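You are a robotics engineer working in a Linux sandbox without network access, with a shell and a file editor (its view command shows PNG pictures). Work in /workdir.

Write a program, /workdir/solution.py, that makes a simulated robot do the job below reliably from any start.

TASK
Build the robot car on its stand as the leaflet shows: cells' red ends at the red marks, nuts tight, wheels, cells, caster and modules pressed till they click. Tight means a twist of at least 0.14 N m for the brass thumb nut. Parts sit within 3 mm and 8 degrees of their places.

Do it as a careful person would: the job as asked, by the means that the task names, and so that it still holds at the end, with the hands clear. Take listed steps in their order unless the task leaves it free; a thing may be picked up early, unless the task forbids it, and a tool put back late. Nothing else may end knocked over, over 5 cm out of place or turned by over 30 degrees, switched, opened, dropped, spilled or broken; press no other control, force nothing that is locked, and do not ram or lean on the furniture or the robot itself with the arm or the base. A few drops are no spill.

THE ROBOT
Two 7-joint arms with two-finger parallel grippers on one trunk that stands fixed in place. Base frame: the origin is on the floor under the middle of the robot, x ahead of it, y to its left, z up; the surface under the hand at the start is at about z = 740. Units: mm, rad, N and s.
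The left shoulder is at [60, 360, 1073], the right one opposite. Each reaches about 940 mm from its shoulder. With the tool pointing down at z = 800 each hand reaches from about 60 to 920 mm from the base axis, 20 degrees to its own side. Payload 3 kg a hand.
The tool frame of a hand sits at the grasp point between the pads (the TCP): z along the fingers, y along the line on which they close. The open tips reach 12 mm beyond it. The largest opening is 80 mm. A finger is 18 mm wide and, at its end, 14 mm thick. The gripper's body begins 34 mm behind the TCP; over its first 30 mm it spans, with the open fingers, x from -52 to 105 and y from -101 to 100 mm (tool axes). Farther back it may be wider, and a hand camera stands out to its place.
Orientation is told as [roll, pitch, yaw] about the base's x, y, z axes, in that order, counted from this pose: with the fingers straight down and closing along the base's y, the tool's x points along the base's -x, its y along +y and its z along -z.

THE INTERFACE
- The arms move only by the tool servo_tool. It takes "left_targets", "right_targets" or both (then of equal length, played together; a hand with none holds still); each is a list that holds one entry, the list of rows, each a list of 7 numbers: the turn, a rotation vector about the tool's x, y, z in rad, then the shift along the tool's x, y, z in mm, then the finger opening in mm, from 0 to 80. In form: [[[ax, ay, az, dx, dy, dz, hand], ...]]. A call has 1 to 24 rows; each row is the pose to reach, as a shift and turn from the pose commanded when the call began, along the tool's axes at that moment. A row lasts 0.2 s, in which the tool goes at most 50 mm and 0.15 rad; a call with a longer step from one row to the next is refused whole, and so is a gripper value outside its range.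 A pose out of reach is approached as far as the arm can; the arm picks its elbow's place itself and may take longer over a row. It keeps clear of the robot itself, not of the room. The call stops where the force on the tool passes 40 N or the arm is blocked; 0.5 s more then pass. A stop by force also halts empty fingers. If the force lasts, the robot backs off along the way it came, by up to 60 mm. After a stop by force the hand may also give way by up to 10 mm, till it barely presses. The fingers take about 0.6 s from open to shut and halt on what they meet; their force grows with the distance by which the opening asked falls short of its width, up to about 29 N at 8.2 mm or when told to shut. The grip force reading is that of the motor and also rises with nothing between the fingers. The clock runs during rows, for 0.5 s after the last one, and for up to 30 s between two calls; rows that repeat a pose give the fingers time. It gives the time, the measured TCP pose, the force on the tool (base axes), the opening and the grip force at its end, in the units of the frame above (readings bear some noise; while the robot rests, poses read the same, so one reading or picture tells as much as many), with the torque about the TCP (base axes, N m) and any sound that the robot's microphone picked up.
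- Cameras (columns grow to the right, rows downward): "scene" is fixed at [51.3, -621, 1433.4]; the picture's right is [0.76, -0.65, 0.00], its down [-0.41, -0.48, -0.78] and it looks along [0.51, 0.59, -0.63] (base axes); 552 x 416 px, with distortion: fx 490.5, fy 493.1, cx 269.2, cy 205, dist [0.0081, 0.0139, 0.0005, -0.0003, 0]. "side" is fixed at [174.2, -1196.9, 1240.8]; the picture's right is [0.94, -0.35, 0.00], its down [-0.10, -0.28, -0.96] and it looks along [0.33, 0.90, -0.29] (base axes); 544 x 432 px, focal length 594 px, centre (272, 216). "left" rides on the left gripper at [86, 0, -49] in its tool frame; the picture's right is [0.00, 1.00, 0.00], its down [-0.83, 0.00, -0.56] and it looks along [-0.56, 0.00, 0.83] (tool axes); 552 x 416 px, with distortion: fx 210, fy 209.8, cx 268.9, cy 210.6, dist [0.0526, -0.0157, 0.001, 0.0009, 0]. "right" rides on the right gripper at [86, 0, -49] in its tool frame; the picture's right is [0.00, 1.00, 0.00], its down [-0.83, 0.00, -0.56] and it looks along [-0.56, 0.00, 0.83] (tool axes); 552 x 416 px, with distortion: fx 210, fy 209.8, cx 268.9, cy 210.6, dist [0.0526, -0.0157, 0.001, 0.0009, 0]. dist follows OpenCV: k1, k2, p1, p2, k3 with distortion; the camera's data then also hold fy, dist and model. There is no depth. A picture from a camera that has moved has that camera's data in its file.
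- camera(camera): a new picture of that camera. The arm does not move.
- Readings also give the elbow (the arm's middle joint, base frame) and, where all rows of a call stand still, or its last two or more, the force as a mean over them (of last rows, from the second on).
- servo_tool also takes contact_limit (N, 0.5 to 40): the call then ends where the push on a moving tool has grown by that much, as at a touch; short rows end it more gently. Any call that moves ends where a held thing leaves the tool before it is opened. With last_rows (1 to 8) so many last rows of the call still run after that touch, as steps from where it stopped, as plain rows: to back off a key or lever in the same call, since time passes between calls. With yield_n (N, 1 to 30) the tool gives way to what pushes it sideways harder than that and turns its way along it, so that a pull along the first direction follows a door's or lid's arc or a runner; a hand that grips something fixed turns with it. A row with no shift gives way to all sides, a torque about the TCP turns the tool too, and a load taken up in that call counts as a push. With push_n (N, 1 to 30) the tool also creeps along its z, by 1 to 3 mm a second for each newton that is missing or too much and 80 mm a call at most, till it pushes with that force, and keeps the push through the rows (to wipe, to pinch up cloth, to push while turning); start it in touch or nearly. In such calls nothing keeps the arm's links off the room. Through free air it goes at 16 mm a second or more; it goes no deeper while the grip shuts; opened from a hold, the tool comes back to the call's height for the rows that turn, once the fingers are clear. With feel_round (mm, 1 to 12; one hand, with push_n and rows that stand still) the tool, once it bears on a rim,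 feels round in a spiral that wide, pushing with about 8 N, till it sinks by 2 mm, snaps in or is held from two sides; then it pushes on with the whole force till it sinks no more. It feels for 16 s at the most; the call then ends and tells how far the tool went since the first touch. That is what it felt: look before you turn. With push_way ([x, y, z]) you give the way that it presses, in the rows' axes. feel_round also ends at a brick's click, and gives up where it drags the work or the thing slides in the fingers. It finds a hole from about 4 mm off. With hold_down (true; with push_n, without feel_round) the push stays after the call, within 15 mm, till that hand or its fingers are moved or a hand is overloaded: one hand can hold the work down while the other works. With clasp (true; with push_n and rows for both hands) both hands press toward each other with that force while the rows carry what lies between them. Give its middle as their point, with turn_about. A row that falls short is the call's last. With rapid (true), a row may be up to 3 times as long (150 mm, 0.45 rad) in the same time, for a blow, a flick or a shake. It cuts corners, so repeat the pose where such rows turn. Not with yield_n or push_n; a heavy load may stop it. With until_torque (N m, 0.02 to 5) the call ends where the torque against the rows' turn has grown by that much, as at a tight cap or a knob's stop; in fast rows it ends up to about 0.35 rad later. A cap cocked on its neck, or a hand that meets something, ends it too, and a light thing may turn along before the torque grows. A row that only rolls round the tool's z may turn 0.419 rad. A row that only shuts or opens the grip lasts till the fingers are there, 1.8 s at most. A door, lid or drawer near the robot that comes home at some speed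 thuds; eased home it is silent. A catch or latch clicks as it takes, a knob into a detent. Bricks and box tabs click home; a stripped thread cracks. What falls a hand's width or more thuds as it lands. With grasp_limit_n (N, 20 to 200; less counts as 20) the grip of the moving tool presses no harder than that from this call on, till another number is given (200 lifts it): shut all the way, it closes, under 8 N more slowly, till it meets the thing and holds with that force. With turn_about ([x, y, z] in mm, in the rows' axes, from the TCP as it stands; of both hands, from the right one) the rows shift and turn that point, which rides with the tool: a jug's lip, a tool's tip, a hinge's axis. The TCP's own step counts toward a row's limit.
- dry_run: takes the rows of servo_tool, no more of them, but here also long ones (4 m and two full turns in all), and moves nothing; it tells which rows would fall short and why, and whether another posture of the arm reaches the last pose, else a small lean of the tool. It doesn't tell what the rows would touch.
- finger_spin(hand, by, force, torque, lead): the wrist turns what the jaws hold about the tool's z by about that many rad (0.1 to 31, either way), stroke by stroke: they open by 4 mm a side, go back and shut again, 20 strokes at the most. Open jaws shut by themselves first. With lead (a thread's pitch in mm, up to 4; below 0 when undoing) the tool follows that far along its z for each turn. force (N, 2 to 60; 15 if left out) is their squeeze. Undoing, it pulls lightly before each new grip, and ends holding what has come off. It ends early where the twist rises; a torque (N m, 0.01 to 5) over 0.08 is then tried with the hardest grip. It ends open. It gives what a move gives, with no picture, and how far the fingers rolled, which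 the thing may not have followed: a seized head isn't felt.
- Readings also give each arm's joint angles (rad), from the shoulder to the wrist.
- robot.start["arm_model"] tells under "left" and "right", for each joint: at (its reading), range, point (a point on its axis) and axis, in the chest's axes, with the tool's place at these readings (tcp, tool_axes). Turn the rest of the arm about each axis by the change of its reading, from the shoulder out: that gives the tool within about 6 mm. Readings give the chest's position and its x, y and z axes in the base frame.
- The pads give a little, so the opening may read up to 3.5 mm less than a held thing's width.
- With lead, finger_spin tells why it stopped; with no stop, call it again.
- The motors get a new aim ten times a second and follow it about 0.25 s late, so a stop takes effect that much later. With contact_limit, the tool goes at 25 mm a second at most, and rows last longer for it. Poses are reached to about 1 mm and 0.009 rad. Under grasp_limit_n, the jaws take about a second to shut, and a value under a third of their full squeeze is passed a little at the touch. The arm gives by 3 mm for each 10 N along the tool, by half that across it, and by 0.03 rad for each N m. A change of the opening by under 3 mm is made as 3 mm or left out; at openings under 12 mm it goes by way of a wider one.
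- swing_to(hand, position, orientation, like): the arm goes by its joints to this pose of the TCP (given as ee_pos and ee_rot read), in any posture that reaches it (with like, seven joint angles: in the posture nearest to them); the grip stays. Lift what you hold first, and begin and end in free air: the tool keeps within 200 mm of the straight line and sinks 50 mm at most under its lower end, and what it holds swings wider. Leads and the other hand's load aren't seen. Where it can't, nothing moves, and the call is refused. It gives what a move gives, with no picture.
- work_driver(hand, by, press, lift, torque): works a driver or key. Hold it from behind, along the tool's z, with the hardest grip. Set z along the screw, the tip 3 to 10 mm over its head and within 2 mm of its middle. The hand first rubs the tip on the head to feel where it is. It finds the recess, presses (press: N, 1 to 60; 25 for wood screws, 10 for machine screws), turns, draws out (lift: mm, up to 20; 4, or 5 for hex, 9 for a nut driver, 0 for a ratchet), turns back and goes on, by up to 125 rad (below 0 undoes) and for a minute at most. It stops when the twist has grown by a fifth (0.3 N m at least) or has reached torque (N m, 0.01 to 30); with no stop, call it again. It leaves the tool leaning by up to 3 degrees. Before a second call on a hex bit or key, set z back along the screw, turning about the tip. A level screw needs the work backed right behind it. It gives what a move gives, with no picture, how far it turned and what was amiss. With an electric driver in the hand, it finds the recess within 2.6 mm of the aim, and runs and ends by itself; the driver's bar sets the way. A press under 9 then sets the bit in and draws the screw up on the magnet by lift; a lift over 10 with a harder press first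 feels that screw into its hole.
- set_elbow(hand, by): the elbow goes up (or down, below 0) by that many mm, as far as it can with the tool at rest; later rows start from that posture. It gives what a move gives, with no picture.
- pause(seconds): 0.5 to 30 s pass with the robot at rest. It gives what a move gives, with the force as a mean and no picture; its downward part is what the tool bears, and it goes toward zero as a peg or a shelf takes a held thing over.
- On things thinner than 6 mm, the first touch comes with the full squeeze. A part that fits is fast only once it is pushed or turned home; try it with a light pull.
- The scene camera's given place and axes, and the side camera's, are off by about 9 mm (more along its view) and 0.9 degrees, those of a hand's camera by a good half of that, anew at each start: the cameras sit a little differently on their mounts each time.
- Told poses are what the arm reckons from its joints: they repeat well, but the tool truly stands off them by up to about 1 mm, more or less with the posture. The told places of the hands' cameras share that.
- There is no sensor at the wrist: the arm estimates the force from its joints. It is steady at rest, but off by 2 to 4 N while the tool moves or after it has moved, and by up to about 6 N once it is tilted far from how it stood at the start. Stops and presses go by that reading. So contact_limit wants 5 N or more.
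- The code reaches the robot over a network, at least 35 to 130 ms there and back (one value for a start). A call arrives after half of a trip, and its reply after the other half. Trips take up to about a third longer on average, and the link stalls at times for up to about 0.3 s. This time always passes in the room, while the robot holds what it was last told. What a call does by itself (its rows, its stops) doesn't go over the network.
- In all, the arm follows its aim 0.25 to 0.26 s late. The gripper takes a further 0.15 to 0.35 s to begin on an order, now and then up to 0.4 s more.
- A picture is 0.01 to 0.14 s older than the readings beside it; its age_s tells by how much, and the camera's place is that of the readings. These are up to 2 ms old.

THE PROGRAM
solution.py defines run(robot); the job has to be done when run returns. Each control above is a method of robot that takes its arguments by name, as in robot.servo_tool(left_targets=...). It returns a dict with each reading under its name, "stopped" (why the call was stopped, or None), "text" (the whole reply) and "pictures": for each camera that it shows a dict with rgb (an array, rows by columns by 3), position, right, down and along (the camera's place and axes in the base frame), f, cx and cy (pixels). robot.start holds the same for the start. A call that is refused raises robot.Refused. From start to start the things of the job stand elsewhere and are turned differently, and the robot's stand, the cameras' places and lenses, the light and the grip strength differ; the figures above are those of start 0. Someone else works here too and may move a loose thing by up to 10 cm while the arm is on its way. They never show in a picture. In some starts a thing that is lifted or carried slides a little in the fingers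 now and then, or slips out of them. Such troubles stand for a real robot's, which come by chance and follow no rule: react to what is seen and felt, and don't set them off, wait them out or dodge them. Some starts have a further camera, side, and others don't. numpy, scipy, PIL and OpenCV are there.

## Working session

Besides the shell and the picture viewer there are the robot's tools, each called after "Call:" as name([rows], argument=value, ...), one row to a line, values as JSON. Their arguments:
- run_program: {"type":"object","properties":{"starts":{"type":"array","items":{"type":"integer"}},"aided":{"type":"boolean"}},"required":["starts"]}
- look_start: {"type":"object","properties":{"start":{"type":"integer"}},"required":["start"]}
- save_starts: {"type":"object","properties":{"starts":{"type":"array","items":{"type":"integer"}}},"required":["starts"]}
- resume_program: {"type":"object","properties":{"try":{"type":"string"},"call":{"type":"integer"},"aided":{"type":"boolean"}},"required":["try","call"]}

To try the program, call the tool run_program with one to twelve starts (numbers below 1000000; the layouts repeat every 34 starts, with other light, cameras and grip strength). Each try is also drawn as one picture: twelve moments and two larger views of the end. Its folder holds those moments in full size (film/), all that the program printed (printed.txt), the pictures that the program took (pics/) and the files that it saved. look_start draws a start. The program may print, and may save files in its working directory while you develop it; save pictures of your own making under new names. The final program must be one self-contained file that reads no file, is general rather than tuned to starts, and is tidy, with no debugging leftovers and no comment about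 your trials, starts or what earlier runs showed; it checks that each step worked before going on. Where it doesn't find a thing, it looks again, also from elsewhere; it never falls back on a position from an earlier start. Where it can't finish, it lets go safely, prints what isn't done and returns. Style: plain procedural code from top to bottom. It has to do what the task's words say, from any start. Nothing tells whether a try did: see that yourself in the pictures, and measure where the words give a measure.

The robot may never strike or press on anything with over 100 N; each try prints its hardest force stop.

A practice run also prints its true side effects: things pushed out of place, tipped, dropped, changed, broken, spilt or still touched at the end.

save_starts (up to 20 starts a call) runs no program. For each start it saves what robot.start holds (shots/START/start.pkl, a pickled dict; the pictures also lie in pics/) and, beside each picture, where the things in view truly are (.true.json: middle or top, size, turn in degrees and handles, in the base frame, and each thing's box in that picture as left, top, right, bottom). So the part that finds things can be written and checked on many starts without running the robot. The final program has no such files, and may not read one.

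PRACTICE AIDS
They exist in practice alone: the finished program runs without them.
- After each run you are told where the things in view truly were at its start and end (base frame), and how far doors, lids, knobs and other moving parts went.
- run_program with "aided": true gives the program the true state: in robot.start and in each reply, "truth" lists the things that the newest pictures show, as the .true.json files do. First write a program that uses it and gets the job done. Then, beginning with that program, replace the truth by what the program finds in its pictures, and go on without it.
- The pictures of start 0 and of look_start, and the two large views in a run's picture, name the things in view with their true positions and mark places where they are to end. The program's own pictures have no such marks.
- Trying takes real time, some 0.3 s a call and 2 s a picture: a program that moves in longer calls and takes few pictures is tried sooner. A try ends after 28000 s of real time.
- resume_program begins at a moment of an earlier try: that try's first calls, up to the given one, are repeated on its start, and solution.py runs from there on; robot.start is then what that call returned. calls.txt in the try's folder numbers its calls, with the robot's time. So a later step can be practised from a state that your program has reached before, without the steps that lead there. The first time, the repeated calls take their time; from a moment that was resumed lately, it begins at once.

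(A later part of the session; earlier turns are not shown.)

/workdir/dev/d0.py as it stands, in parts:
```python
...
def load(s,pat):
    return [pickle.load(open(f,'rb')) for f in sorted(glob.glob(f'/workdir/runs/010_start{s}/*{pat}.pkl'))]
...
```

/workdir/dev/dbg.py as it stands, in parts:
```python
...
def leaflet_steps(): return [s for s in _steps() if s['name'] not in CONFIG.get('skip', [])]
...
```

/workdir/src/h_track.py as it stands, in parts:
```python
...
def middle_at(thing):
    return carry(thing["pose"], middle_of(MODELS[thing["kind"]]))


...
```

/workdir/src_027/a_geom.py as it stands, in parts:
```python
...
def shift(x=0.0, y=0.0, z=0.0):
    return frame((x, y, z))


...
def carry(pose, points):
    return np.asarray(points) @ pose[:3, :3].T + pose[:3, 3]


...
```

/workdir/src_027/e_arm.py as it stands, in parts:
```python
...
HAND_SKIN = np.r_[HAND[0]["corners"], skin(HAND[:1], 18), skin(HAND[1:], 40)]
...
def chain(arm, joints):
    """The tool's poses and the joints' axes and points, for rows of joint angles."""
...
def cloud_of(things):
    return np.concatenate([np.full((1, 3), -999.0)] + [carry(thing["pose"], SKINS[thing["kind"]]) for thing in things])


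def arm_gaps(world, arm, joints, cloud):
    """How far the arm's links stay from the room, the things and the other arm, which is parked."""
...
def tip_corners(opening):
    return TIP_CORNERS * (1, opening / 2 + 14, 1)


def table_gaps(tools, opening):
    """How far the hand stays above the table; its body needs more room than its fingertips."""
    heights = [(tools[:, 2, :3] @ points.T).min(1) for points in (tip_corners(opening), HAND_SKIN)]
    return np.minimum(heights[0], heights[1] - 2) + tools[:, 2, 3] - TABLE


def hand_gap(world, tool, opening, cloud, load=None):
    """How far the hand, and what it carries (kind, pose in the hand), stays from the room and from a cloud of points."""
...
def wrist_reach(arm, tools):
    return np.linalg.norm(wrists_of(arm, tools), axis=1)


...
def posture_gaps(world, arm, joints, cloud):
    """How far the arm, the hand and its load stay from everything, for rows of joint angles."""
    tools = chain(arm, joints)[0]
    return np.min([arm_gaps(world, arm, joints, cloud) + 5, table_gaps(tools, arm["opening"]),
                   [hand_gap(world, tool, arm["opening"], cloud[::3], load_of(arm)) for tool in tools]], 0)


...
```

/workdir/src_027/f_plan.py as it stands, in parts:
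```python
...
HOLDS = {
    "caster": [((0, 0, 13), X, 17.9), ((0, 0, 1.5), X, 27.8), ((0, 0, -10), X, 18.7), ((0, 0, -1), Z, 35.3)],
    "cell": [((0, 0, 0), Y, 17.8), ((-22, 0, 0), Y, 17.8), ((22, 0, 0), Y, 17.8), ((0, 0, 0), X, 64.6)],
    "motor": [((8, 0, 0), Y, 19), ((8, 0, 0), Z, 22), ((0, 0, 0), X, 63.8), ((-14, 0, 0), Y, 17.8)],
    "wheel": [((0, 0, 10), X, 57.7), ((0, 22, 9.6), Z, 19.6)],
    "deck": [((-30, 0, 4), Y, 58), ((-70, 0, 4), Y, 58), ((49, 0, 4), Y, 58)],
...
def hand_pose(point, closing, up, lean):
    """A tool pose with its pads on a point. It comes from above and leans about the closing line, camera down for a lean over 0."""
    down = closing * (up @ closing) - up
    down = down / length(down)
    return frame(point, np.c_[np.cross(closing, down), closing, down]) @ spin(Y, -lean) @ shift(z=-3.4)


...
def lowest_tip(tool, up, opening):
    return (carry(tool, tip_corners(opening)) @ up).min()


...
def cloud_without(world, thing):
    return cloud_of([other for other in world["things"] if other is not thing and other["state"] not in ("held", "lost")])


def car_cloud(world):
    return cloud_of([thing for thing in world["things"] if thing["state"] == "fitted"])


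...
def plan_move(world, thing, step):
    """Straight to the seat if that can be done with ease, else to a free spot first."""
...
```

View /workdir/v/s.png

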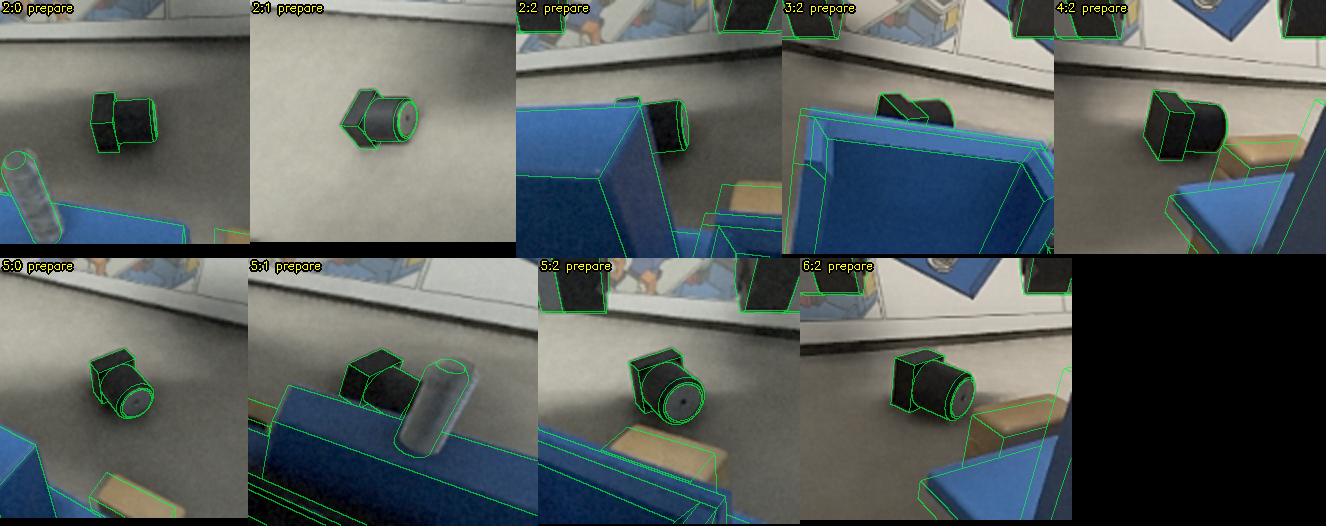

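```bash
cd /workdir; ls runs/028_start61/pics | tail -8; ls runs/028_start61/pics | grep -c png; ls runs/028_start61/film; cd dev; export OMP_NUM_THREADS=1; cat > t64.py <<'E'
from sv import *
w,t,c=pickle.load(open('/workdir/runs/028_start61/world_0684.pk','rb'))
arm=w['arms']['right']; cloud=cloud_without(w,None); arm['opening']=76.6
for th in w['things']:
    if th['state']!='fitted': print(th['kind'],th['state'],np.round(middle_at(th)))
thing=[t for t in w['things'] if t['kind']=='controller'][0]
step=[s for s in leaflet_steps() if s['name']=='controller'][0]; step=dict(step,host=w['done']['deck'])
p=plan_move(w,thing,step); print(p['above'],chain(arm,p['above'][None])[0][0][:3,3])
a=np.array([-0.318, 0.815, 0.0, 1.583, -0.394, 0.913, -0.944]); J=np.linspace(a,p['above'],13)
T=chain(arm,J)[0]
for j,tool,g in zip(J,T,posture_gaps(w,arm,J,cloud)):
    o=carry(tool,np.r_[HAND_SKIN,tip_corners(76)]); print(j,tool[:3,3].round(),round(g,1),o.min(0).round(),o.max(0).round())
print(w['leaflet'],w['car']['pose'][:3,3])
print('direct',posture_gaps(w,arm,np.linspace(arm['parked'],p['above'],25),cloud).round())
print('arm',arm_gaps(w,arm,np.linspace(arm['parked'],p['above'],25),cloud).round())
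E
python t64.py
```

```text
838_right.json
838_right.png
840_right.json
840_right.png
847_right.json
847_right.png
849_right.json
849_right.png
167
00_0s.png
01_34s.png
02_97s.png
03_137s.png
04_221s.png
05_310s.png
06_474s.png
07_651s.png
08_829s.png
09_985s.png
10_1266s.png
11_1414s.png
board fixed [716. 176. 753.]
controller loose [ 933. -441.  747.]
driver loose [ 502. -237.  753.]
sonar loose [ 592. -257.  747.]
lamp loose [ 439. -403.  746.]
lamp loose [ 563. -356.  746.]
radio loose [ 773. -451.  744.]
buzzer loose [ 780. -403.  747.]
[-0.11  1.28 -0.03  0.93 -0.81  0.22 -2.15] [ 935.85 -442.7   814.37]
[-0.32  0.81  0.    1.58 -0.39  0.91 -0.94] [ 679. -608.  790.] 15.0 [ 600. -673.  776.] [ 793. -495.  948.]
[-0.3   0.85 -0.    1.53 -0.43  0.86 -1.04] [ 708. -605.  789.] 20.0 [ 618. -673.  774.] [ 820. -495.  946.]
[-0.28  0.89 -0.    1.47 -0.46  0.8  -1.15] [ 735. -600.  788.] 20.0 [ 638. -671.  772.] [ 844. -496.  946.]
[-0.27  0.93 -0.01  1.42 -0.5   0.74 -1.25] [ 762. -593.  789.] 20.0 [ 656. -666.  770.] [ 864. -497.  945.]
[-0.25  0.97 -0.01  1.36 -0.53  0.68 -1.35] [ 788. -584.  790.] 20.0 [ 672. -656.  770.] [ 887. -498.  945.]
[-0.23  1.01 -0.01  1.31 -0.57  0.62 -1.45] [ 813. -573.  792.] 20.0 [ 689. -644.  771.] [ 906. -490.  945.]
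[-0.21  1.05 -0.01  1.25 -0.6   0.57 -1.55] [ 836. -560.  794.] 20.0 [ 704. -628.  772.] [ 925. -477.  945.]
[-0.2   1.09 -0.02  1.2  -0.64  0.51 -1.65] [ 858. -545.  797.] 20.0 [ 719. -609.  775.] [ 939. -447.  945.]
[-0.18  1.12 -0.02  1.15 -0.67  0.45 -1.75] [ 877. -527.  800.] 20.0 [ 731. -585.  778.] [ 950. -417.  945.]
[-0.16  1.16 -0.02  1.09 -0.7   0.39 -1.85] [ 895. -509.  804.] 16.0 [ 743. -572.  783.] [ 956. -389.  945.]
[-0.15  1.2  -0.02  1.04 -0.74  0.33 -1.95] [ 911. -488.  807.] 13.1 [ 756. -562.  788.] [ 959. -361.  944.]
[-0.13  1.24 -0.03  0.98 -0.77  0.28 -2.05] [ 925. -466.  811.] 10.5 [ 769. -548.  795.] [ 961. -335.  943.]
[-0.11  1.28 -0.03  0.93 -0.81  0.22 -2.15] [ 936. -443.  814.] 5.3 [ 782. -531.  802.] [ 967. -312.  942.]
[[  1.     0.     0.   832.43]
 [  0.     1.     0.   -69.67]
 [  0.     0.     1.   740.  ]
 [  0.     0.     0.     1.  ]] [674.98 -70.57 765.61]
direct [20. 20. 20. 20. 20. 20. 20. 20. 20. 20. 20. 20. 20. 20. 20. 20. 20. 20. 20. 16.  8.  4.  2.  2.  5.]
arm [135. 135. 135. 135. 135. 135. 135. 135. 135. 135. 135. 135. 135. 135. 135. 135. 135. 129. 113. 100.  89.  73.  75.  75.  74.]
```

```bash
cd /workdir; python - <<'E'
import cv2,numpy as np,glob,json
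d='runs/028_start61/'
a=cv2.imread(d+'film/10_1266s.png');print(a.shape)
ims=[cv2.imread(d+'pics/%s_right.png'%n) for n in ('838','840')]
a=cv2.resize(a,(int(a.shape[1]*416/a.shape[0]),416))
cv2.imwrite('v/s.png',np.hstack([a]+ims))
print(json.load(open(d+'pics/838_right.json')))
E
```

```text
(400, 640, 3)
{'position': [928.9, -439.1, 902.1], 'right': [-0.5022, -0.8647, 0.0002], 'down': [-0.8535, 0.4957, 0.1607], 'along': [-0.139, 0.0806, -0.987], 'f': 210.0, 'cx': 268.9, 'cy': 210.6, 'fy': 209.8, 'dist': [0.0526, -0.0157, 0.001, 0.0009, 0], 'model': 'radial', 'age_s': 0.047}
```

View /workdir/v/s.png

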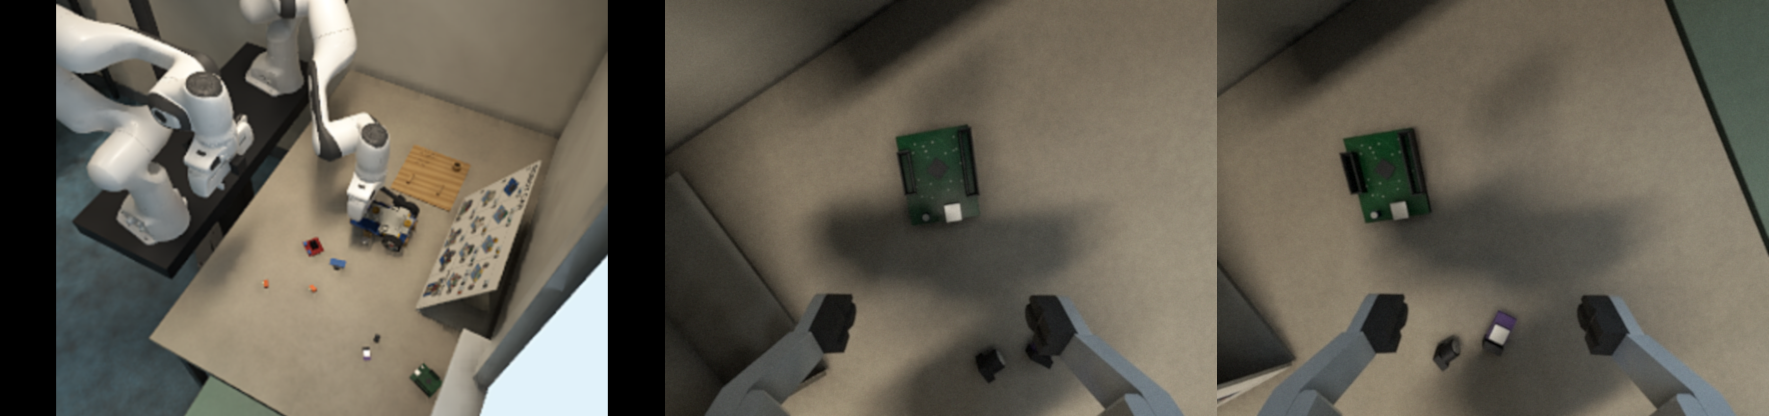

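```bash
cd /workdir; ls runs/028_start61/pics | head -12; python - <<'E'
import cv2,numpy as np,glob,json
ims=[]
for f in ('shots/27/pics/000_scene.png','start0/pics/000_side.png'):
    a=cv2.imread(f); ims.append(cv2.resize(a,None,fx=1.5,fy=1.5)[:624]); print(json.load(open(f.replace('.png','.json'))))
cv2.imwrite('v/s.png',np.hstack(ims))
E
ls shots/*/pics/000_side.png | wc -l
```

```text
000_left.json
000_left.png
000_right.json
000_right.png
000_scene.json
000_scene.png
000_side.json
000_side.png
006_right.json
006_right.png
009_right.json
009_right.png
{'position': [186.0, -725.4, 1625.2], 'right': [0.7539, -0.657, 0.0], 'down': [-0.5056, -0.5803, -0.6385], 'along': [0.4194, 0.4814, -0.7696], 'f': 516.6, 'cx': 269.2, 'cy': 205.0, 'fy': 519.3, 'dist': [0.0081, 0.0139, 0.0005, -0.0003, 0], 'model': 'radial', 'age_s': 0.062}
{'position': [174.2, -1196.9, 1240.8], 'right': [0.9377, -0.3476, 0.0], 'down': [-0.1023, -0.276, -0.9557], 'along': [0.3322, 0.8961, -0.2944], 'f': 593.5, 'cx': 272.0, 'cy': 216.0, 'age_s': 0.119}
34
```

View /workdir/v/s.png

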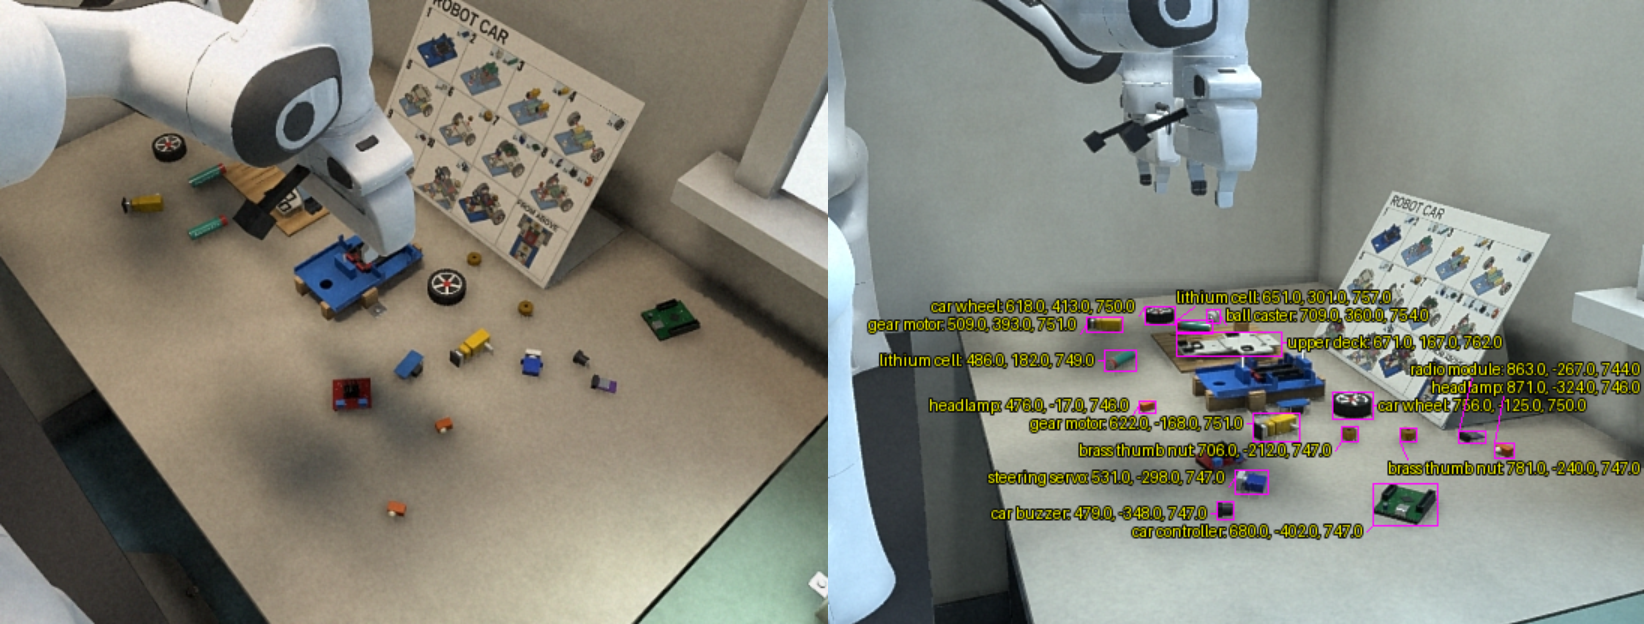

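```bash
cd /workdir; python - <<'E'
import cv2,numpy as np,glob,json
rows=[]
for s in (27,8):
    ims=[]
    for c in ('scene','side'):
        a=cv2.imread(f'shots/{s}/pics/000_{c}.png')
        x0,y0=(392,40) if c=='scene' else (384,130)
        im=cv2.resize(a[y0:y0+130,x0:x0+160],None,fx=4,fy=4,interpolation=cv2.INTER_CUBIC)
        for k in range(0,160,20): cv2.putText(im,str(x0+k),(4*k,10),0,.35,(0,0,255)); cv2.line(im,(4*k+2,10),(4*k+2,16),(0,0,255))
        for k in range(20,130,20): cv2.putText(im,str(y0+k),(8,4*k+6),0,.35,(0,0,255)); cv2.line(im,(0,4*k+2),(6,4*k+2),(0,0,255))
        ims.append(im)
    rows.append(np.hstack(ims))
cv2.imwrite('v/s.png',np.vstack(rows))
E
```

```text
(no output)
```

View /workdir/v/s.png

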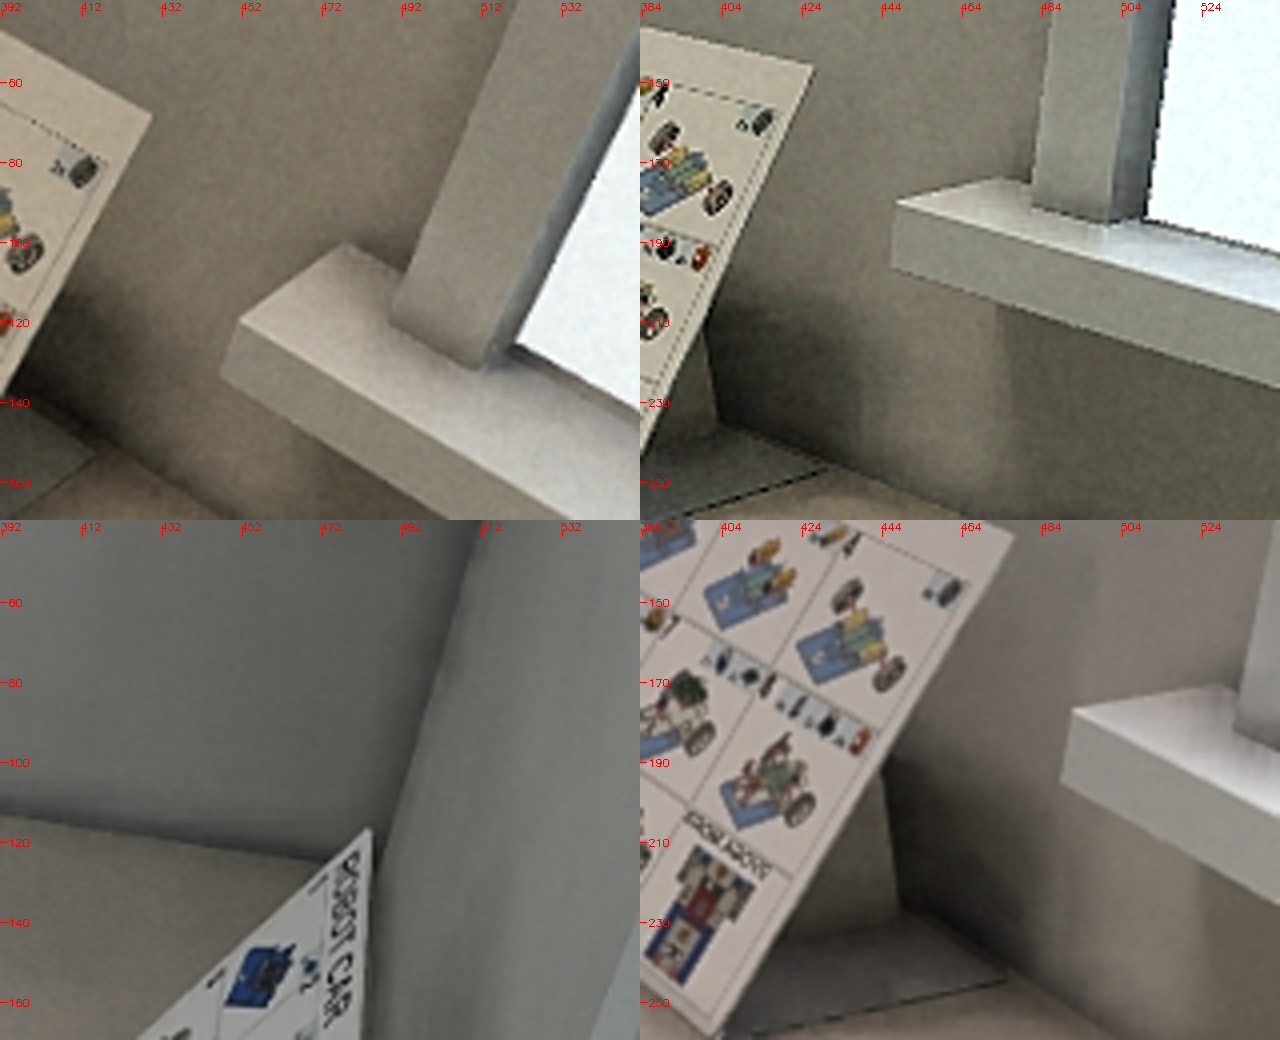

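```bash
cd /workdir/dev; export OMP_NUM_THREADS=1; python - <<'E'
import json,numpy as np,cv2
from scipy.optimize import least_squares
from scipy.spatial.transform import Rotation as R
np.set_printoptions(precision=1,suppress=True)
def cam(s,c):
    d=json.load(open(f'/workdir/shots/{s}/pics/000_{c}.json')); t=json.load(open(f'/workdir/shots/{s}/pics/000_{c}.true.json'))['things']
    A=np.array([d['right'],d['down'],d['along']]); K=np.array([[d['f'],0,d['cx']],[0,d.get('fy',d['f']),d['cy']],[0,0,1]]); dist=np.array(d.get('dist',[0]*5),float)
    t=[x for x in t if 'middle' in x and 'box' in x and x['name'] not in('upper deck',)]
    P=np.array([x['middle'] for x in t]); B=np.array([x['box'] for x in t],float); U=(B[:,:2]+B[:,2:])/2
    def pr(p,P): return cv2.projectPoints(((P-d['position']-p[3:])@A.T),p[:3],np.zeros(3),K,dist)[0][:,0]
    r=least_squares(lambda p:np.r_[(pr(p,P)-U).ravel(),p[:3]/.016,p[3:]/9],np.zeros(6),loss='soft_l1'); 
    print(s,c,np.degrees(r.x[:3]),r.x[3:],np.abs(pr(r.x,P)-U).mean())
    return lambda p:pr(r.x,np.array([p],float))[0]
a,b,c=cam(27,'scene'),cam(27,'side'),cam(8,'side')
car27=np.array([675.6,-70,766.6]); car8=np.array([725.6,-20,766.6])
for n,u,v,w in (('top front',(451,119.5),(447.3,180.3),(491.5,177)),('bottom front',(446.3,133.3),(446.3,196.5),(488.5,194.8)),('top back',(477.8,100.3),(471,173.8),(530.5,170.8)),('leaflet',(429.8,68.8),(427,145.8),None)):
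    r=least_squares(lambda p:np.r_[a(p+car27)-u,b(p+car27)-v],[300,-300,100]); print(n,r.x,r.fun,w and c(r.x+car8)-w)
E
```

```text
Traceback (most recent call last):
  File "<stdin>", line 14, in <module>
  File "<stdin>", line 9, in cam
IndexError: too many indices for array: array is 1-dimensional, but 2 were indexed
```

```bash
cd /workdir/dev; python -c "
import json;print(json.load(open('/workdir/shots/27/pics/000_side.true.json'))['things'][0])"
```

```text
{'name': 'gear motor', 'centre': [479.0, 291.0, 751.0], 'size': [64.0, 22.0, 33.0], 'yaw': -36.0, 'tilt': 90, 'foot_top_z': [740.0, 762.0], 'box': [122, 219, 147, 229]}
```

```bash
cd /workdir/dev; export OMP_NUM_THREADS=1; python - <<'E'
import json,numpy as np,cv2
from scipy.optimize import least_squares
np.set_printoptions(precision=1,suppress=True)
def cam(s,c):
    d=json.load(open(f'/workdir/shots/{s}/pics/000_{c}.json')); t=json.load(open(f'/workdir/shots/{s}/pics/000_{c}.true.json'))['things']
    A=np.array([d['right'],d['down'],d['along']]); K=np.array([[d['f'],0,d['cx']],[0,d.get('fy',d['f']),d['cy']],[0,0,1]]); dist=np.array(d.get('dist',[0]*5),float)
    t=[x for x in t if 'centre' in x and 'box' in x and x['name'] not in('upper deck',)]
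    P=np.array([x['centre'] for x in t]); B=np.array([x['box'] for x in t],float); U=(B[:,:2]+B[:,2:])/2
    def pr(p,P): return cv2.projectPoints(((P-d['position']-p[3:])@A.T),p[:3],np.zeros(3),K,dist)[0][:,0]
    r=least_squares(lambda p:np.r_[(pr(p,P)-U).ravel(),p[:3]/.016,p[3:]/9],np.zeros(6),loss='soft_l1'); 
    print(s,c,np.degrees(r.x[:3]),r.x[3:],np.abs(pr(r.x,P)-U).mean())
    return lambda p:pr(r.x,np.array([p],float))[0]
a,b,c=cam(27,'scene'),cam(27,'side'),cam(8,'side')
car27=np.array([675.6,-70,766.6]); car8=np.array([725.6,-20,766.6])
for n,u,v,w in (('top front',(451,119.5),(447.3,180.3),(491.5,177)),('bottom front',(446.3,133.3),(446.3,196.5),(488.5,194.8)),('top back',(477.8,100.3),(471,173.8),(530.5,170.8)),('leaflet',(429.8,68.8),(427,145.8),None)):
    r=least_squares(lambda p:np.r_[a(p+car27)-u,b(p+car27)-v],[300,-300,100]); print(n,r.x,r.fun,w and c(r.x+car8)-w)
E
```

```text
27 scene [-0.2  0.5 -0.3] [-6.7 -5.9  3.7] 0.4283440805963871
27 side [-0.3  0.1 -0.2] [ 3.5  6.5 -1.9] 0.38767482117953783
8 side [0.5 0.2 0.1] [ 1.5  3.1 -3.1] 0.5357610768241065
top front [ 283.9 -301.2  183. ] [ 0.1 -0.  -0.1  0.1] [0.4 0.5]
bottom front [ 286.7 -300.1  144.3] [ 0.3 -0.1 -0.3  0.1] [1.  0.7]
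top back [ 366.5 -302.7  186.5] [-0.8  0.2  0.9 -0.4] [-3.7 -0.6]
leaflet [ 309.9 -212.7  241.9] [ 0.1 -0.  -0.2  0.1] None
```

```bash
cd /workdir/dev; export OMP_NUM_THREADS=1; grep -h -A12 "=== prepare" ../runs/02[345]_start{8,42}/log.txt 2>/dev/null | grep "PLAN\|shut\|SETB" | cut -c1-140; cat > t65.py <<'E'
from sv import *
w,t,c=pickle.load(open('/workdir/runs/028_start76/world_0031.pk','rb'))
thing=[t for t in w['things'] if t['kind']=='buzzer'][0]; print(thing['pose'],w['leaflet'][:3],w['car']['pose'][:3,3])
cloud=cloud_without(w,None); car=car_cloud(w); none=cloud_of([])
for side,arm in w['arms'].items():
  for k,(pt,cl,wd) in enumerate(HOLDS['buzzer']):
    line=thing['pose'][:3,:3]@cl
    if abs(line[2])>.7: continue
    for sg in (1,-1):
      for lean in (0,10,20,27,32,-10,-20,-30,-40,-51):
        tool=hand_pose(carry(thing['pose'],pt),sg*line,Z,lean); op=wd+8
        tool=shift(z=max(0,741.5-lowest_tip(tool,Z,op)))@tool
        r=wrist_reach(arm,tool[None])[0]
        if r<830: print(side,k,sg,lean,round(r),'car',round(hand_gap({},tool,op,car),1),'room',round(hand_gap(w,tool,op,none),1),'table',table_gaps(tool[None],op).round(1))
E
python t65.py
```

```text
[[  0.99  -0.     0.14 838.44]
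 [  0.14  -0.    -0.99  -3.28]
 [  0.     1.    -0.   746.9 ]
 [  0.     0.     0.     1.  ]] [[  1.    -0.03   0.   884.48]
 [  0.03   1.     0.   -21.59]
 [  0.     0.     1.   740.  ]] [726.41 -19.59 765.94]
left 0 1 27 827 car -8.7 room -26.6 table [1.5]
left 0 1 32 821 car -9.1 room -27.8 table [1.5]
left 0 -1 -30 823 car -8.9 room -27.3 table [1.5]
left 0 -1 -40 813 car -13.0 room -30.1 table [1.5]
left 0 -1 -51 808 car -18.9 room -32.8 table [0.2]
left 2 1 -20 814 car -14.2 room 20 table [1.5]
left 2 1 -30 790 car -17.6 room 20 table [1.5]
left 2 1 -40 770 car -17.2 room 20 table [1.5]
left 2 1 -51 756 car -29.4 room 20 table [0.2]
left 2 -1 20 814 car -7.1 room 20 table [1.5]
left 2 -1 27 796 car -10.1 room 20 table [1.5]
left 2 -1 32 785 car -12.9 room 20 table [1.5]
right 2 1 -10 826 car -2.6 room 2.7 table [1.5]
right 2 1 -20 793 car -14.2 room 20 table [1.5]
right 2 1 -30 764 car -17.6 room 20 table [1.5]
right 2 1 -40 739 car -17.2 room 20 table [1.5]
right 2 1 -51 720 car -29.4 room 20 table [0.2]
right 2 -1 10 826 car 0.2 room 20 table [1.5]
right 2 -1 20 793 car -7.1 room 20 table [1.5]
right 2 -1 27 772 car -10.1 room 20 table [1.5]
right 2 -1 32 758 car -12.9 room 20 table [1.5]
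```

```bash
cd /workdir; ls; ls src dev; wc -l src/*; cat mk.sh; cat dev/final.py
```

```text
__pycache__
dev
mk.sh
pics
runs
shots
solution.py
src
src_020
src_026
src_027
start0
tab.py
tab2.py
v
dev:
base0.py
car0.pkl
car1.pkl
car10.pkl
car11.pkl
car12.pkl
car13.pkl
car14.pkl
car15.pkl
car16.pkl
car17.pkl
car18.pkl
car19.pkl
car2.pkl
car20.pkl
car21.pkl
car22.pkl
car23.pkl
car24.pkl
car25.pkl
car26.pkl
car27.pkl
car28.pkl
car29.pkl
car3.pkl
car30.pkl
car31.pkl
car32.pkl
car33.pkl
car4.pkl
car5.pkl
car6.pkl
car7.pkl
car8.pkl
car9.pkl
config.json
d0.py
dbg.py
ed.py
exp1.py
exp2.py
exp3.py
f_plan_old.txt
final.py
fit4.pkl
fit4c.pkl
fit5.pkl
geo.py
i_job_old.txt
kin0.py
leaf0.pkl
leaf1.pkl
leaf10.pkl
leaf11.pkl
leaf2.pkl
leaf3.pkl
leaf4.pkl
leaf5.pkl
leaf6.pkl
leaf7.pkl
leaf8.pkl
leaf9.pkl
lg.sh
lint.py
m0.pkl
mosaic.py
mount005.pkl
mounts.pkl
pm.py
sf.py
sheet.py
sheet2.py
sv.py
t1.py
t10.py
t11.py
t12.py
t13.py
t14.py
t15.py
t16.py
t17.py
t18.py
t19.py
t2.py
t20.py
t21.py
t22.py
t23.py
t24.py
t25.py
t26.py
t27.py
t28.py
t29.py
t3.py
t30.py
t31.py
t32.py
t32.txt
t33.py
t34.py
t35.py
t36.py
t37.py
t38.py
t39.py
t4.py
t40.py
t41.py
t42.py
t43.py
t45.py
t46.py
t47.py
t48.py
t49.py
t5.py
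t50.py
t51.py
t52.py
t53.py
t54.py
t55.py
t56.py
t57.py
t58.py
t59.py
t6.py
t60.py
t61.py
t62.py
t63.py
t64.py
t65.py
t7.py
t8.py
t9.py
things0.pkl
things1.pkl
things10.pkl
things11.pkl
things2.pkl
things3.pkl
things4.pkl
things5.pkl
things6.pkl
things7.pkl
things8.pkl
things9.pkl
tmp.pkl
tx.py
vt.py
w0.pkl
w1.pkl
w10.pkl
w11.pkl
w12.pkl
w13.pkl
w14.pkl
w15.pkl
w16.pkl
w17.pkl
w18.pkl
w19.pkl
w2.pkl
w20.pkl
w21.pkl
w22.pkl
w23.pkl
w24.pkl
w25.pkl
w26.pkl
w27.pkl
w28.pkl
w29.pkl
w3.pkl
w30.pkl
w31.pkl
w32.pkl
w33.pkl
w4.pkl
w5.pkl
w6.pkl
w7.pkl
w8.pkl
w9.pkl
zoom.py

src:
a_geom.py
b_models.py
b_steps.py
c_render.py
d_find.py
e_arm.py
f_plan.py
g_move.py
h_track.py
i_job.py
   159 src/a_geom.py
   149 src/b_models.py
    29 src/b_steps.py
   194 src/c_render.py
   423 src/d_find.py
   201 src/e_arm.py
   350 src/f_plan.py
   178 src/g_move.py
   261 src/h_track.py
   543 src/i_job.py
  2487 total
#!/bin/bash
cd /workdir; cat src/*.py dev/dbg.py > solution.py; [ -n "$1" ] && echo "$1" > dev/config.json; python -m py_compile solution.py && cat dev/config.json
import ast,glob,re,sys
s=''.join(open(f).read() for f in sorted(glob.glob('/workdir/src/*.py')))
drop=set()
for n in ast.walk(ast.parse(s)):
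    if isinstance(n,ast.Expr) and isinstance(n.value,ast.Call) and getattr(n.value.func,'id','') in('log','show','show_load','log_plan'):
        drop|=set(range(n.lineno,n.end_lineno+1))
s=''.join(l for k,l in enumerate(s.splitlines(True),1) if k not in drop and '# DEV' not in l)
L=s.splitlines(True)
for n in ast.walk(ast.parse(s)):
    if isinstance(n,ast.ExceptHandler) and n.name and not any(isinstance(m,ast.Name) and m.id==n.name for m in ast.walk(n)):
        L[n.lineno-1]=L[n.lineno-1].replace(' as '+n.name,'')
s=''.join(L)
for f in ast.walk(ast.parse(s)):
    if isinstance(f,ast.FunctionDef):
        st={m.id for m in ast.walk(f) if isinstance(m,ast.Name) and isinstance(m.ctx,ast.Store)}|{a.arg for a in f.args.args}
        ld={m.id for m in ast.walk(f) if isinstance(m,ast.Name) and isinstance(m.ctx,ast.Load)}
        if st-ld-{'_'}: print('unused in',f.name,st-ld-{'_'})
out=sys.argv[1] if len(sys.argv)>1 else '/workdir/solution.py'
open(out,'w').write(s);print(len(s.splitlines()),'lines; longest',max(map(len,s.splitlines())))
```

```bash
cd /workdir; cat src/e_arm.py
```

```text
# ---------------------------------------------------------------- the arms and the room they need

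HAND = [hull([(sx * x, sy * y, z) for x, y, z in ((15, 92, -35), (20, 97, -42), (14, 102, -42), (21, 99, -97), (32, 25, -100), (12, 104, -120))
              for sx in (1, -1) for sy in (1, -1)], WHITE),
        box((-52, -20), (-17, 17), (-80, -45), BLACK), box((-25, 25), (0, 88), (-158, -105), WHITE),
        placed(DESIGN_MOUNT, box((-13, 13), (-7, 19.5), (-24.5, -2.5), BLACK)), box((20, 84), (-5, 5), (-95, -64), BLACK)]
HAND_SKIN = np.r_[HAND[0]["corners"], skin(HAND[:1], 18), skin(HAND[1:], 40)]
TIP_CORNERS = np.array([(s * x, y, z) for x, z in ((5.9, 12.3), (8.9, 9.3), (10.2, -23)) for s in (1, -1) for y in (-1, 1)])
DOWN = np.diag([-1.0, 1.0, -1.0])
LINK_RADII = np.array([62, 58, 58, 65, 62, 65, 55, 55, 56, 48, 50, 50])
LONGEST = 806
READY = np.array([0.3, -0.1, 0, 2.2, 0, 1.0, -0.4])


def arm_from(start, side):
    model = start["arm_model"][side]
    chest = frame(start["chest position"], np.array(start["chest axes"]).T)
    axes = np.array(model["axis"]) @ chest[:3, :3].T
    arm = {"side": side, "sign": 1 if side == "left" else -1, "at": np.array(model["at"]), "range": np.array(model["range"]).T,
           "axes": axes / np.linalg.norm(axes, axis=1, keepdims=True), "points": carry(chest, model["point"]),
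           "tool at": chest @ frame(model["tcp"], np.array(model["tool_axes"]).T), "mount": DESIGN_MOUNT, "order": 80.0, "load": None}
    parked = frame((330, 330 * arm["sign"], 1080), DOWN)
    arm["parked"] = solve_joints(arm, parked[None], np.array([[0, -0.9, 0, 2.8, 0, 1.3, 0]]))[0][0]
    arm["parked balls"] = np.r_[link_balls(arm, arm["parked"][None])[0], carry(parked, [(0, -50, -50), (0, 50, -50), (50, 0, -60)])]
    return arm


def other_arm(world, arm):
    return world["arms"]["left" if arm["side"] == "right" else "right"]


def is_parked(arm):
    return np.abs(arm["joints"] - arm["parked"]).max() < 0.1


def chain(arm, joints):
    """The tool's poses and the joints' axes and points, for rows of joint angles."""
    poses = np.tile(np.eye(4), (len(joints), 1, 1))
    turn, axes, points = poses[:, :3, :3], [], []
    for axis, point, change in zip(arm["axes"], arm["points"], (joints - arm["at"]).T[..., None, None]):
        axes.append(turn @ axis)
        points.append(turn @ point + poses[:, :3, 3])
        across = cross_matrix(axis)
        turn[:] = turn @ (np.eye(3) + np.sin(change) * across + (1 - np.cos(change)) * (across @ across))
        poses[:, :3, 3] = points[-1] - turn @ point
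    return poses @ arm["tool at"], np.stack(axes, 1), np.stack(points, 1)


def solve_joints(arm, tools, joints):
    """Joint angles for tool poses, from these first guesses, and which of them were reached."""
    low, high = arm["range"][0] + 0.12, arm["range"][1] - 0.12
    low[3] = 0.62
    joints, going = np.clip(joints, low, high), np.arange(len(joints))
    for _ in range(30):
        poses, axes, points = chain(arm, joints[going])
        turns = Rotation.from_matrix(tools[going, :3, :3] @ poses[:, :3, :3].transpose(0, 2, 1)).as_rotvec()
        errors = np.c_[(tools[going, :3, 3] - poses[:, :3, 3]) / 300, turns]
        slopes = np.concatenate([np.cross(axes, poses[:, None, :3, 3] - points) / 300, axes], 2)
        off = np.abs(errors).max(1) > 0.002
        going, errors, slopes = going[off], errors[off, :, None], slopes[off]
        if not len(going):
            break
        for _ in range(2):
            steps = (slopes @ np.linalg.solve(slopes.transpose(0, 2, 1) @ slopes + 0.001 * np.eye(6), errors))[..., 0]
            slopes[(joints[going] <= low) & (steps < 0) | (joints[going] >= high) & (steps > 0)] = 0
        joints[going] = np.clip(joints[going] + steps / np.maximum(1, np.abs(steps).max(1, keepdims=True) / 0.5), low, high)
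    return joints, ~np.isin(np.arange(len(joints)), going)


def link_balls(arm, joints):
    """The middles of balls that wrap the arm from its elbow to its wrist."""
    tools, axes, points = chain(arm, joints)
    wrist, back, aside = points[:, 5], axes[:, 4] * arm["sign"], axes[:, 5]
    forearm = [wrist + along * back + out * aside for along, out in ((350, 0), (270, 0), (180, 45), (90, 75), (0, 55), (0, 0))]
    elbow = [arm["points"][0] - 285 * arm["sign"] * axes[:, 2], points[:, 3] + 56 * axes[:, 3], points[:, 3] - 56 * axes[:, 3]]
    return np.stack(elbow + forearm + [tools[:, :3, 3] - along * tools[:, :3, 2] for along in (245, 190, 130)], 1)


def room_gaps(world, points):
    """How far points are from the leaflet and from the walls, the sill and the next bench, which lie fixed round the stand."""
    if "leaflet" not in world:
        return np.full(points.shape[:-1], 100.0)
    x, y, z = np.moveaxis(points - world["car"]["pose"][:3, 3], -1, 0)
    leaflet = depth_in(placed(world["leaflet"], MODELS["leaflet"][0]), points)
    return np.min([leaflet, 598 - y, 345 - x, np.maximum(300 - x, 20 - z), np.maximum(y + 620, 60 - x)], 0)


def cloud_of(things):
    return np.concatenate([np.full((1, 3), -999.0)] + [carry(thing["pose"], SKINS[thing["kind"]]) for thing in things])


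def arm_gaps(world, arm, joints, cloud):
    """How far the arm's links stay from the room, the things and the other arm, which is parked."""
    balls, others = link_balls(arm, joints), other_arm(world, arm)["parked balls"]
    gaps = [room_gaps(world, balls), balls[..., 2] - TABLE - 5, np.linalg.norm(balls[:, :, None] - others, axis=3).min(2) - 85]
    low = balls[..., 2] < cloud[:, 2].max() + 100
    gaps.append(np.full(low.shape, 200.0))
    gaps[-1][low] = cKDTree(cloud[::5]).query(balls[low], distance_upper_bound=120)[0]
    return (np.min(gaps, 0) - LINK_RADII).min(1)


def tip_corners(opening):
    return TIP_CORNERS * (1, opening / 2 + 14, 1)


def table_gaps(tools, opening):
    """How far the hand stays above the table; its body needs more room than its fingertips."""
    heights = [(tools[:, 2, :3] @ points.T).min(1) for points in (tip_corners(opening), HAND_SKIN)]
    return np.minimum(heights[0], heights[1] - 2) + tools[:, 2, 3] - TABLE


def hand_gap(world, tool, opening, cloud, load=None):
    """How far the hand, and what it carries (kind, pose in the hand), stays from the room and from a cloud of points."""
    outline = carry(tool, np.r_[HAND_SKIN, tip_corners(opening)])
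    gap = min(room_gaps(world, outline).min() - 3, 20)
    fingers = finger_models(round(opening, 1))
    groups = [(fingers[:4], 0), (fingers[4:], 0), (HAND[:3], 2), (HAND[3:], 2)]
    if load:
        corners = carry(load[1], SKINS[load[0]])
        groups.append(([box(*zip(corners.min(0), corners.max(0)), WHITE)], 0))
        outline = np.r_[outline, carry(tool, corners[::10])]
        gap = min(gap, carry(tool, corners)[:, 2].min() - TABLE, room_gaps(world, carry(tool, corners[::20])).min())
    points = carry(inverse(tool), within(cloud, outline, 25))
    for bodies, margin in groups:
        near = within(points, corners_of(bodies), max(gap, 0) + margin)
        gap = min([gap] + [depth_in(body, near).min() - margin for body in bodies if len(near)])
    return gap


def wrists_of(arm, tools):
    """Where the wrist stands for each tool pose, seen from the shoulder."""
    return tools[:, :3, 3] - 210 * tools[:, :3, 2] - arm["points"][0]


def wrist_reach(arm, tools):
    return np.linalg.norm(wrists_of(arm, tools), axis=1)


def postures(world, arm, tools, cloud, rise):
    """For each tool pose: what the best posture costs (inf if none will do), and its joint angles when the tool has risen."""
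    wrists = wrists_of(arm, tools)
    seeds = np.array([(-0.35 * elbow, 0.4, elbow, 1.8, 0, 1.0, roll) for elbow in (0, 0.9, -0.9) for roll in (-2.6, -0.8, 1.0)])
    joints = seeds + np.multiply.outer(-arm["sign"] * np.arctan2(wrists[:, 1], wrists[:, 0]), np.eye(7)[0])[:, None]
    goals = np.repeat(tools, len(seeds), 0)
    joints, reached = solve_joints(arm, goals, joints.reshape(-1, 7))
    lifted, cost = joints.copy(), np.full(len(joints), np.inf)
    if reached.any():
        lifted[reached], good = solve_joints(arm, shift(z=rise) @ goals[reached], joints[reached])
        gaps = np.minimum(*(arm_gaps(world, arm, rows[reached], cloud) for rows in (joints, lifted)))
        spare = np.minimum(joints - arm["range"][0], arm["range"][1] - joints)[reached]
        strain = 3 * ramp(spare, 0.5, 0.12).sum(1) + 4 * ramp(joints[reached, 3], 1.05, 0.62) + np.abs(joints[reached]) @ (0, 0, 1, 0, 0.4, 0, 0)
        cost[reached] = np.where(good & (gaps > 5), strain + 5 * ramp(gaps, 35, 5), np.inf)
    best = cost.reshape(len(tools), -1).argmin(1) + len(seeds) * np.arange(len(tools))
    return cost[best], lifted[best]


def load_of(arm):
    return arm["load"] and (arm["load"]["kind"], arm["load"]["in hand"])


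def posture_gaps(world, arm, joints, cloud):
    """How far the arm, the hand and its load stay from everything, for rows of joint angles."""
    tools = chain(arm, joints)[0]
    return np.min([arm_gaps(world, arm, joints, cloud) + 5, table_gaps(tools, arm["opening"]),
                   [hand_gap(world, tool, arm["opening"], cloud[::3], load_of(arm)) for tool in tools]], 0)


def swing_clear(world, arm, start, end, cloud):
    """Whether the arm can go by its joints from one posture to another."""
    gaps = posture_gaps(world, arm, np.linspace(start, end, 4 + int(np.abs(end - start).max() / 0.07)), cloud)
    leaving, arriving = (gap - 2 + np.linspace(0, 40 - 8 * min(gap, 0), len(gaps)) for gap in gaps[[0, -1]])
    return (gaps >= np.minimum(18, np.minimum(leaving, arriving[::-1]))).all()


def ways_between(arm, start, end):
    """Postures to go by on the way to another: first raised ones, then any."""
    rises = []
    for height, inward in ((880, 0), (940, 0.1), (1000, 0.3), (1080, 0.5)):
        tools = chain(arm, np.array([start, end]))[0]
        tools[:, :2, 3] += inward * ((400, 200 * arm["sign"]) - tools[:, :2, 3])
        tools[:, 2, 3] = np.maximum(tools[:, 2, 3], height)
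        raised, reached = solve_joints(arm, tools, np.array([start, end]))
        if reached.all():
            rises.append(raised)
            yield from ([raised[0]], [raised[1]], list(raised))
    yield from ([first, READY, last] for first, last in rises)
    random = np.random.default_rng(0)
    for count in (1, 2) * 120:
        shares = np.sort(random.uniform(0, 1, (count, 1)), 0)
        yield list(np.clip(random.normal(start + shares * (end - start), 0.3), arm["range"][0] + 0.2, arm["range"][1] - 0.2))


def route(world, arm, end, cloud):
    """Postures by which the arm can swing to a posture, or None."""
    clear = (way for way in ways_between(arm, arm["joints"], end) if posture_gaps(world, arm, np.array(way), cloud).min() > 15)
    for way in itertools.chain([[]], clear):
        if all(swing_clear(world, arm, a, b, cloud) for a, b in zip([arm["joints"]] + way, way + [end])):
            return way + [end]
    return None
```

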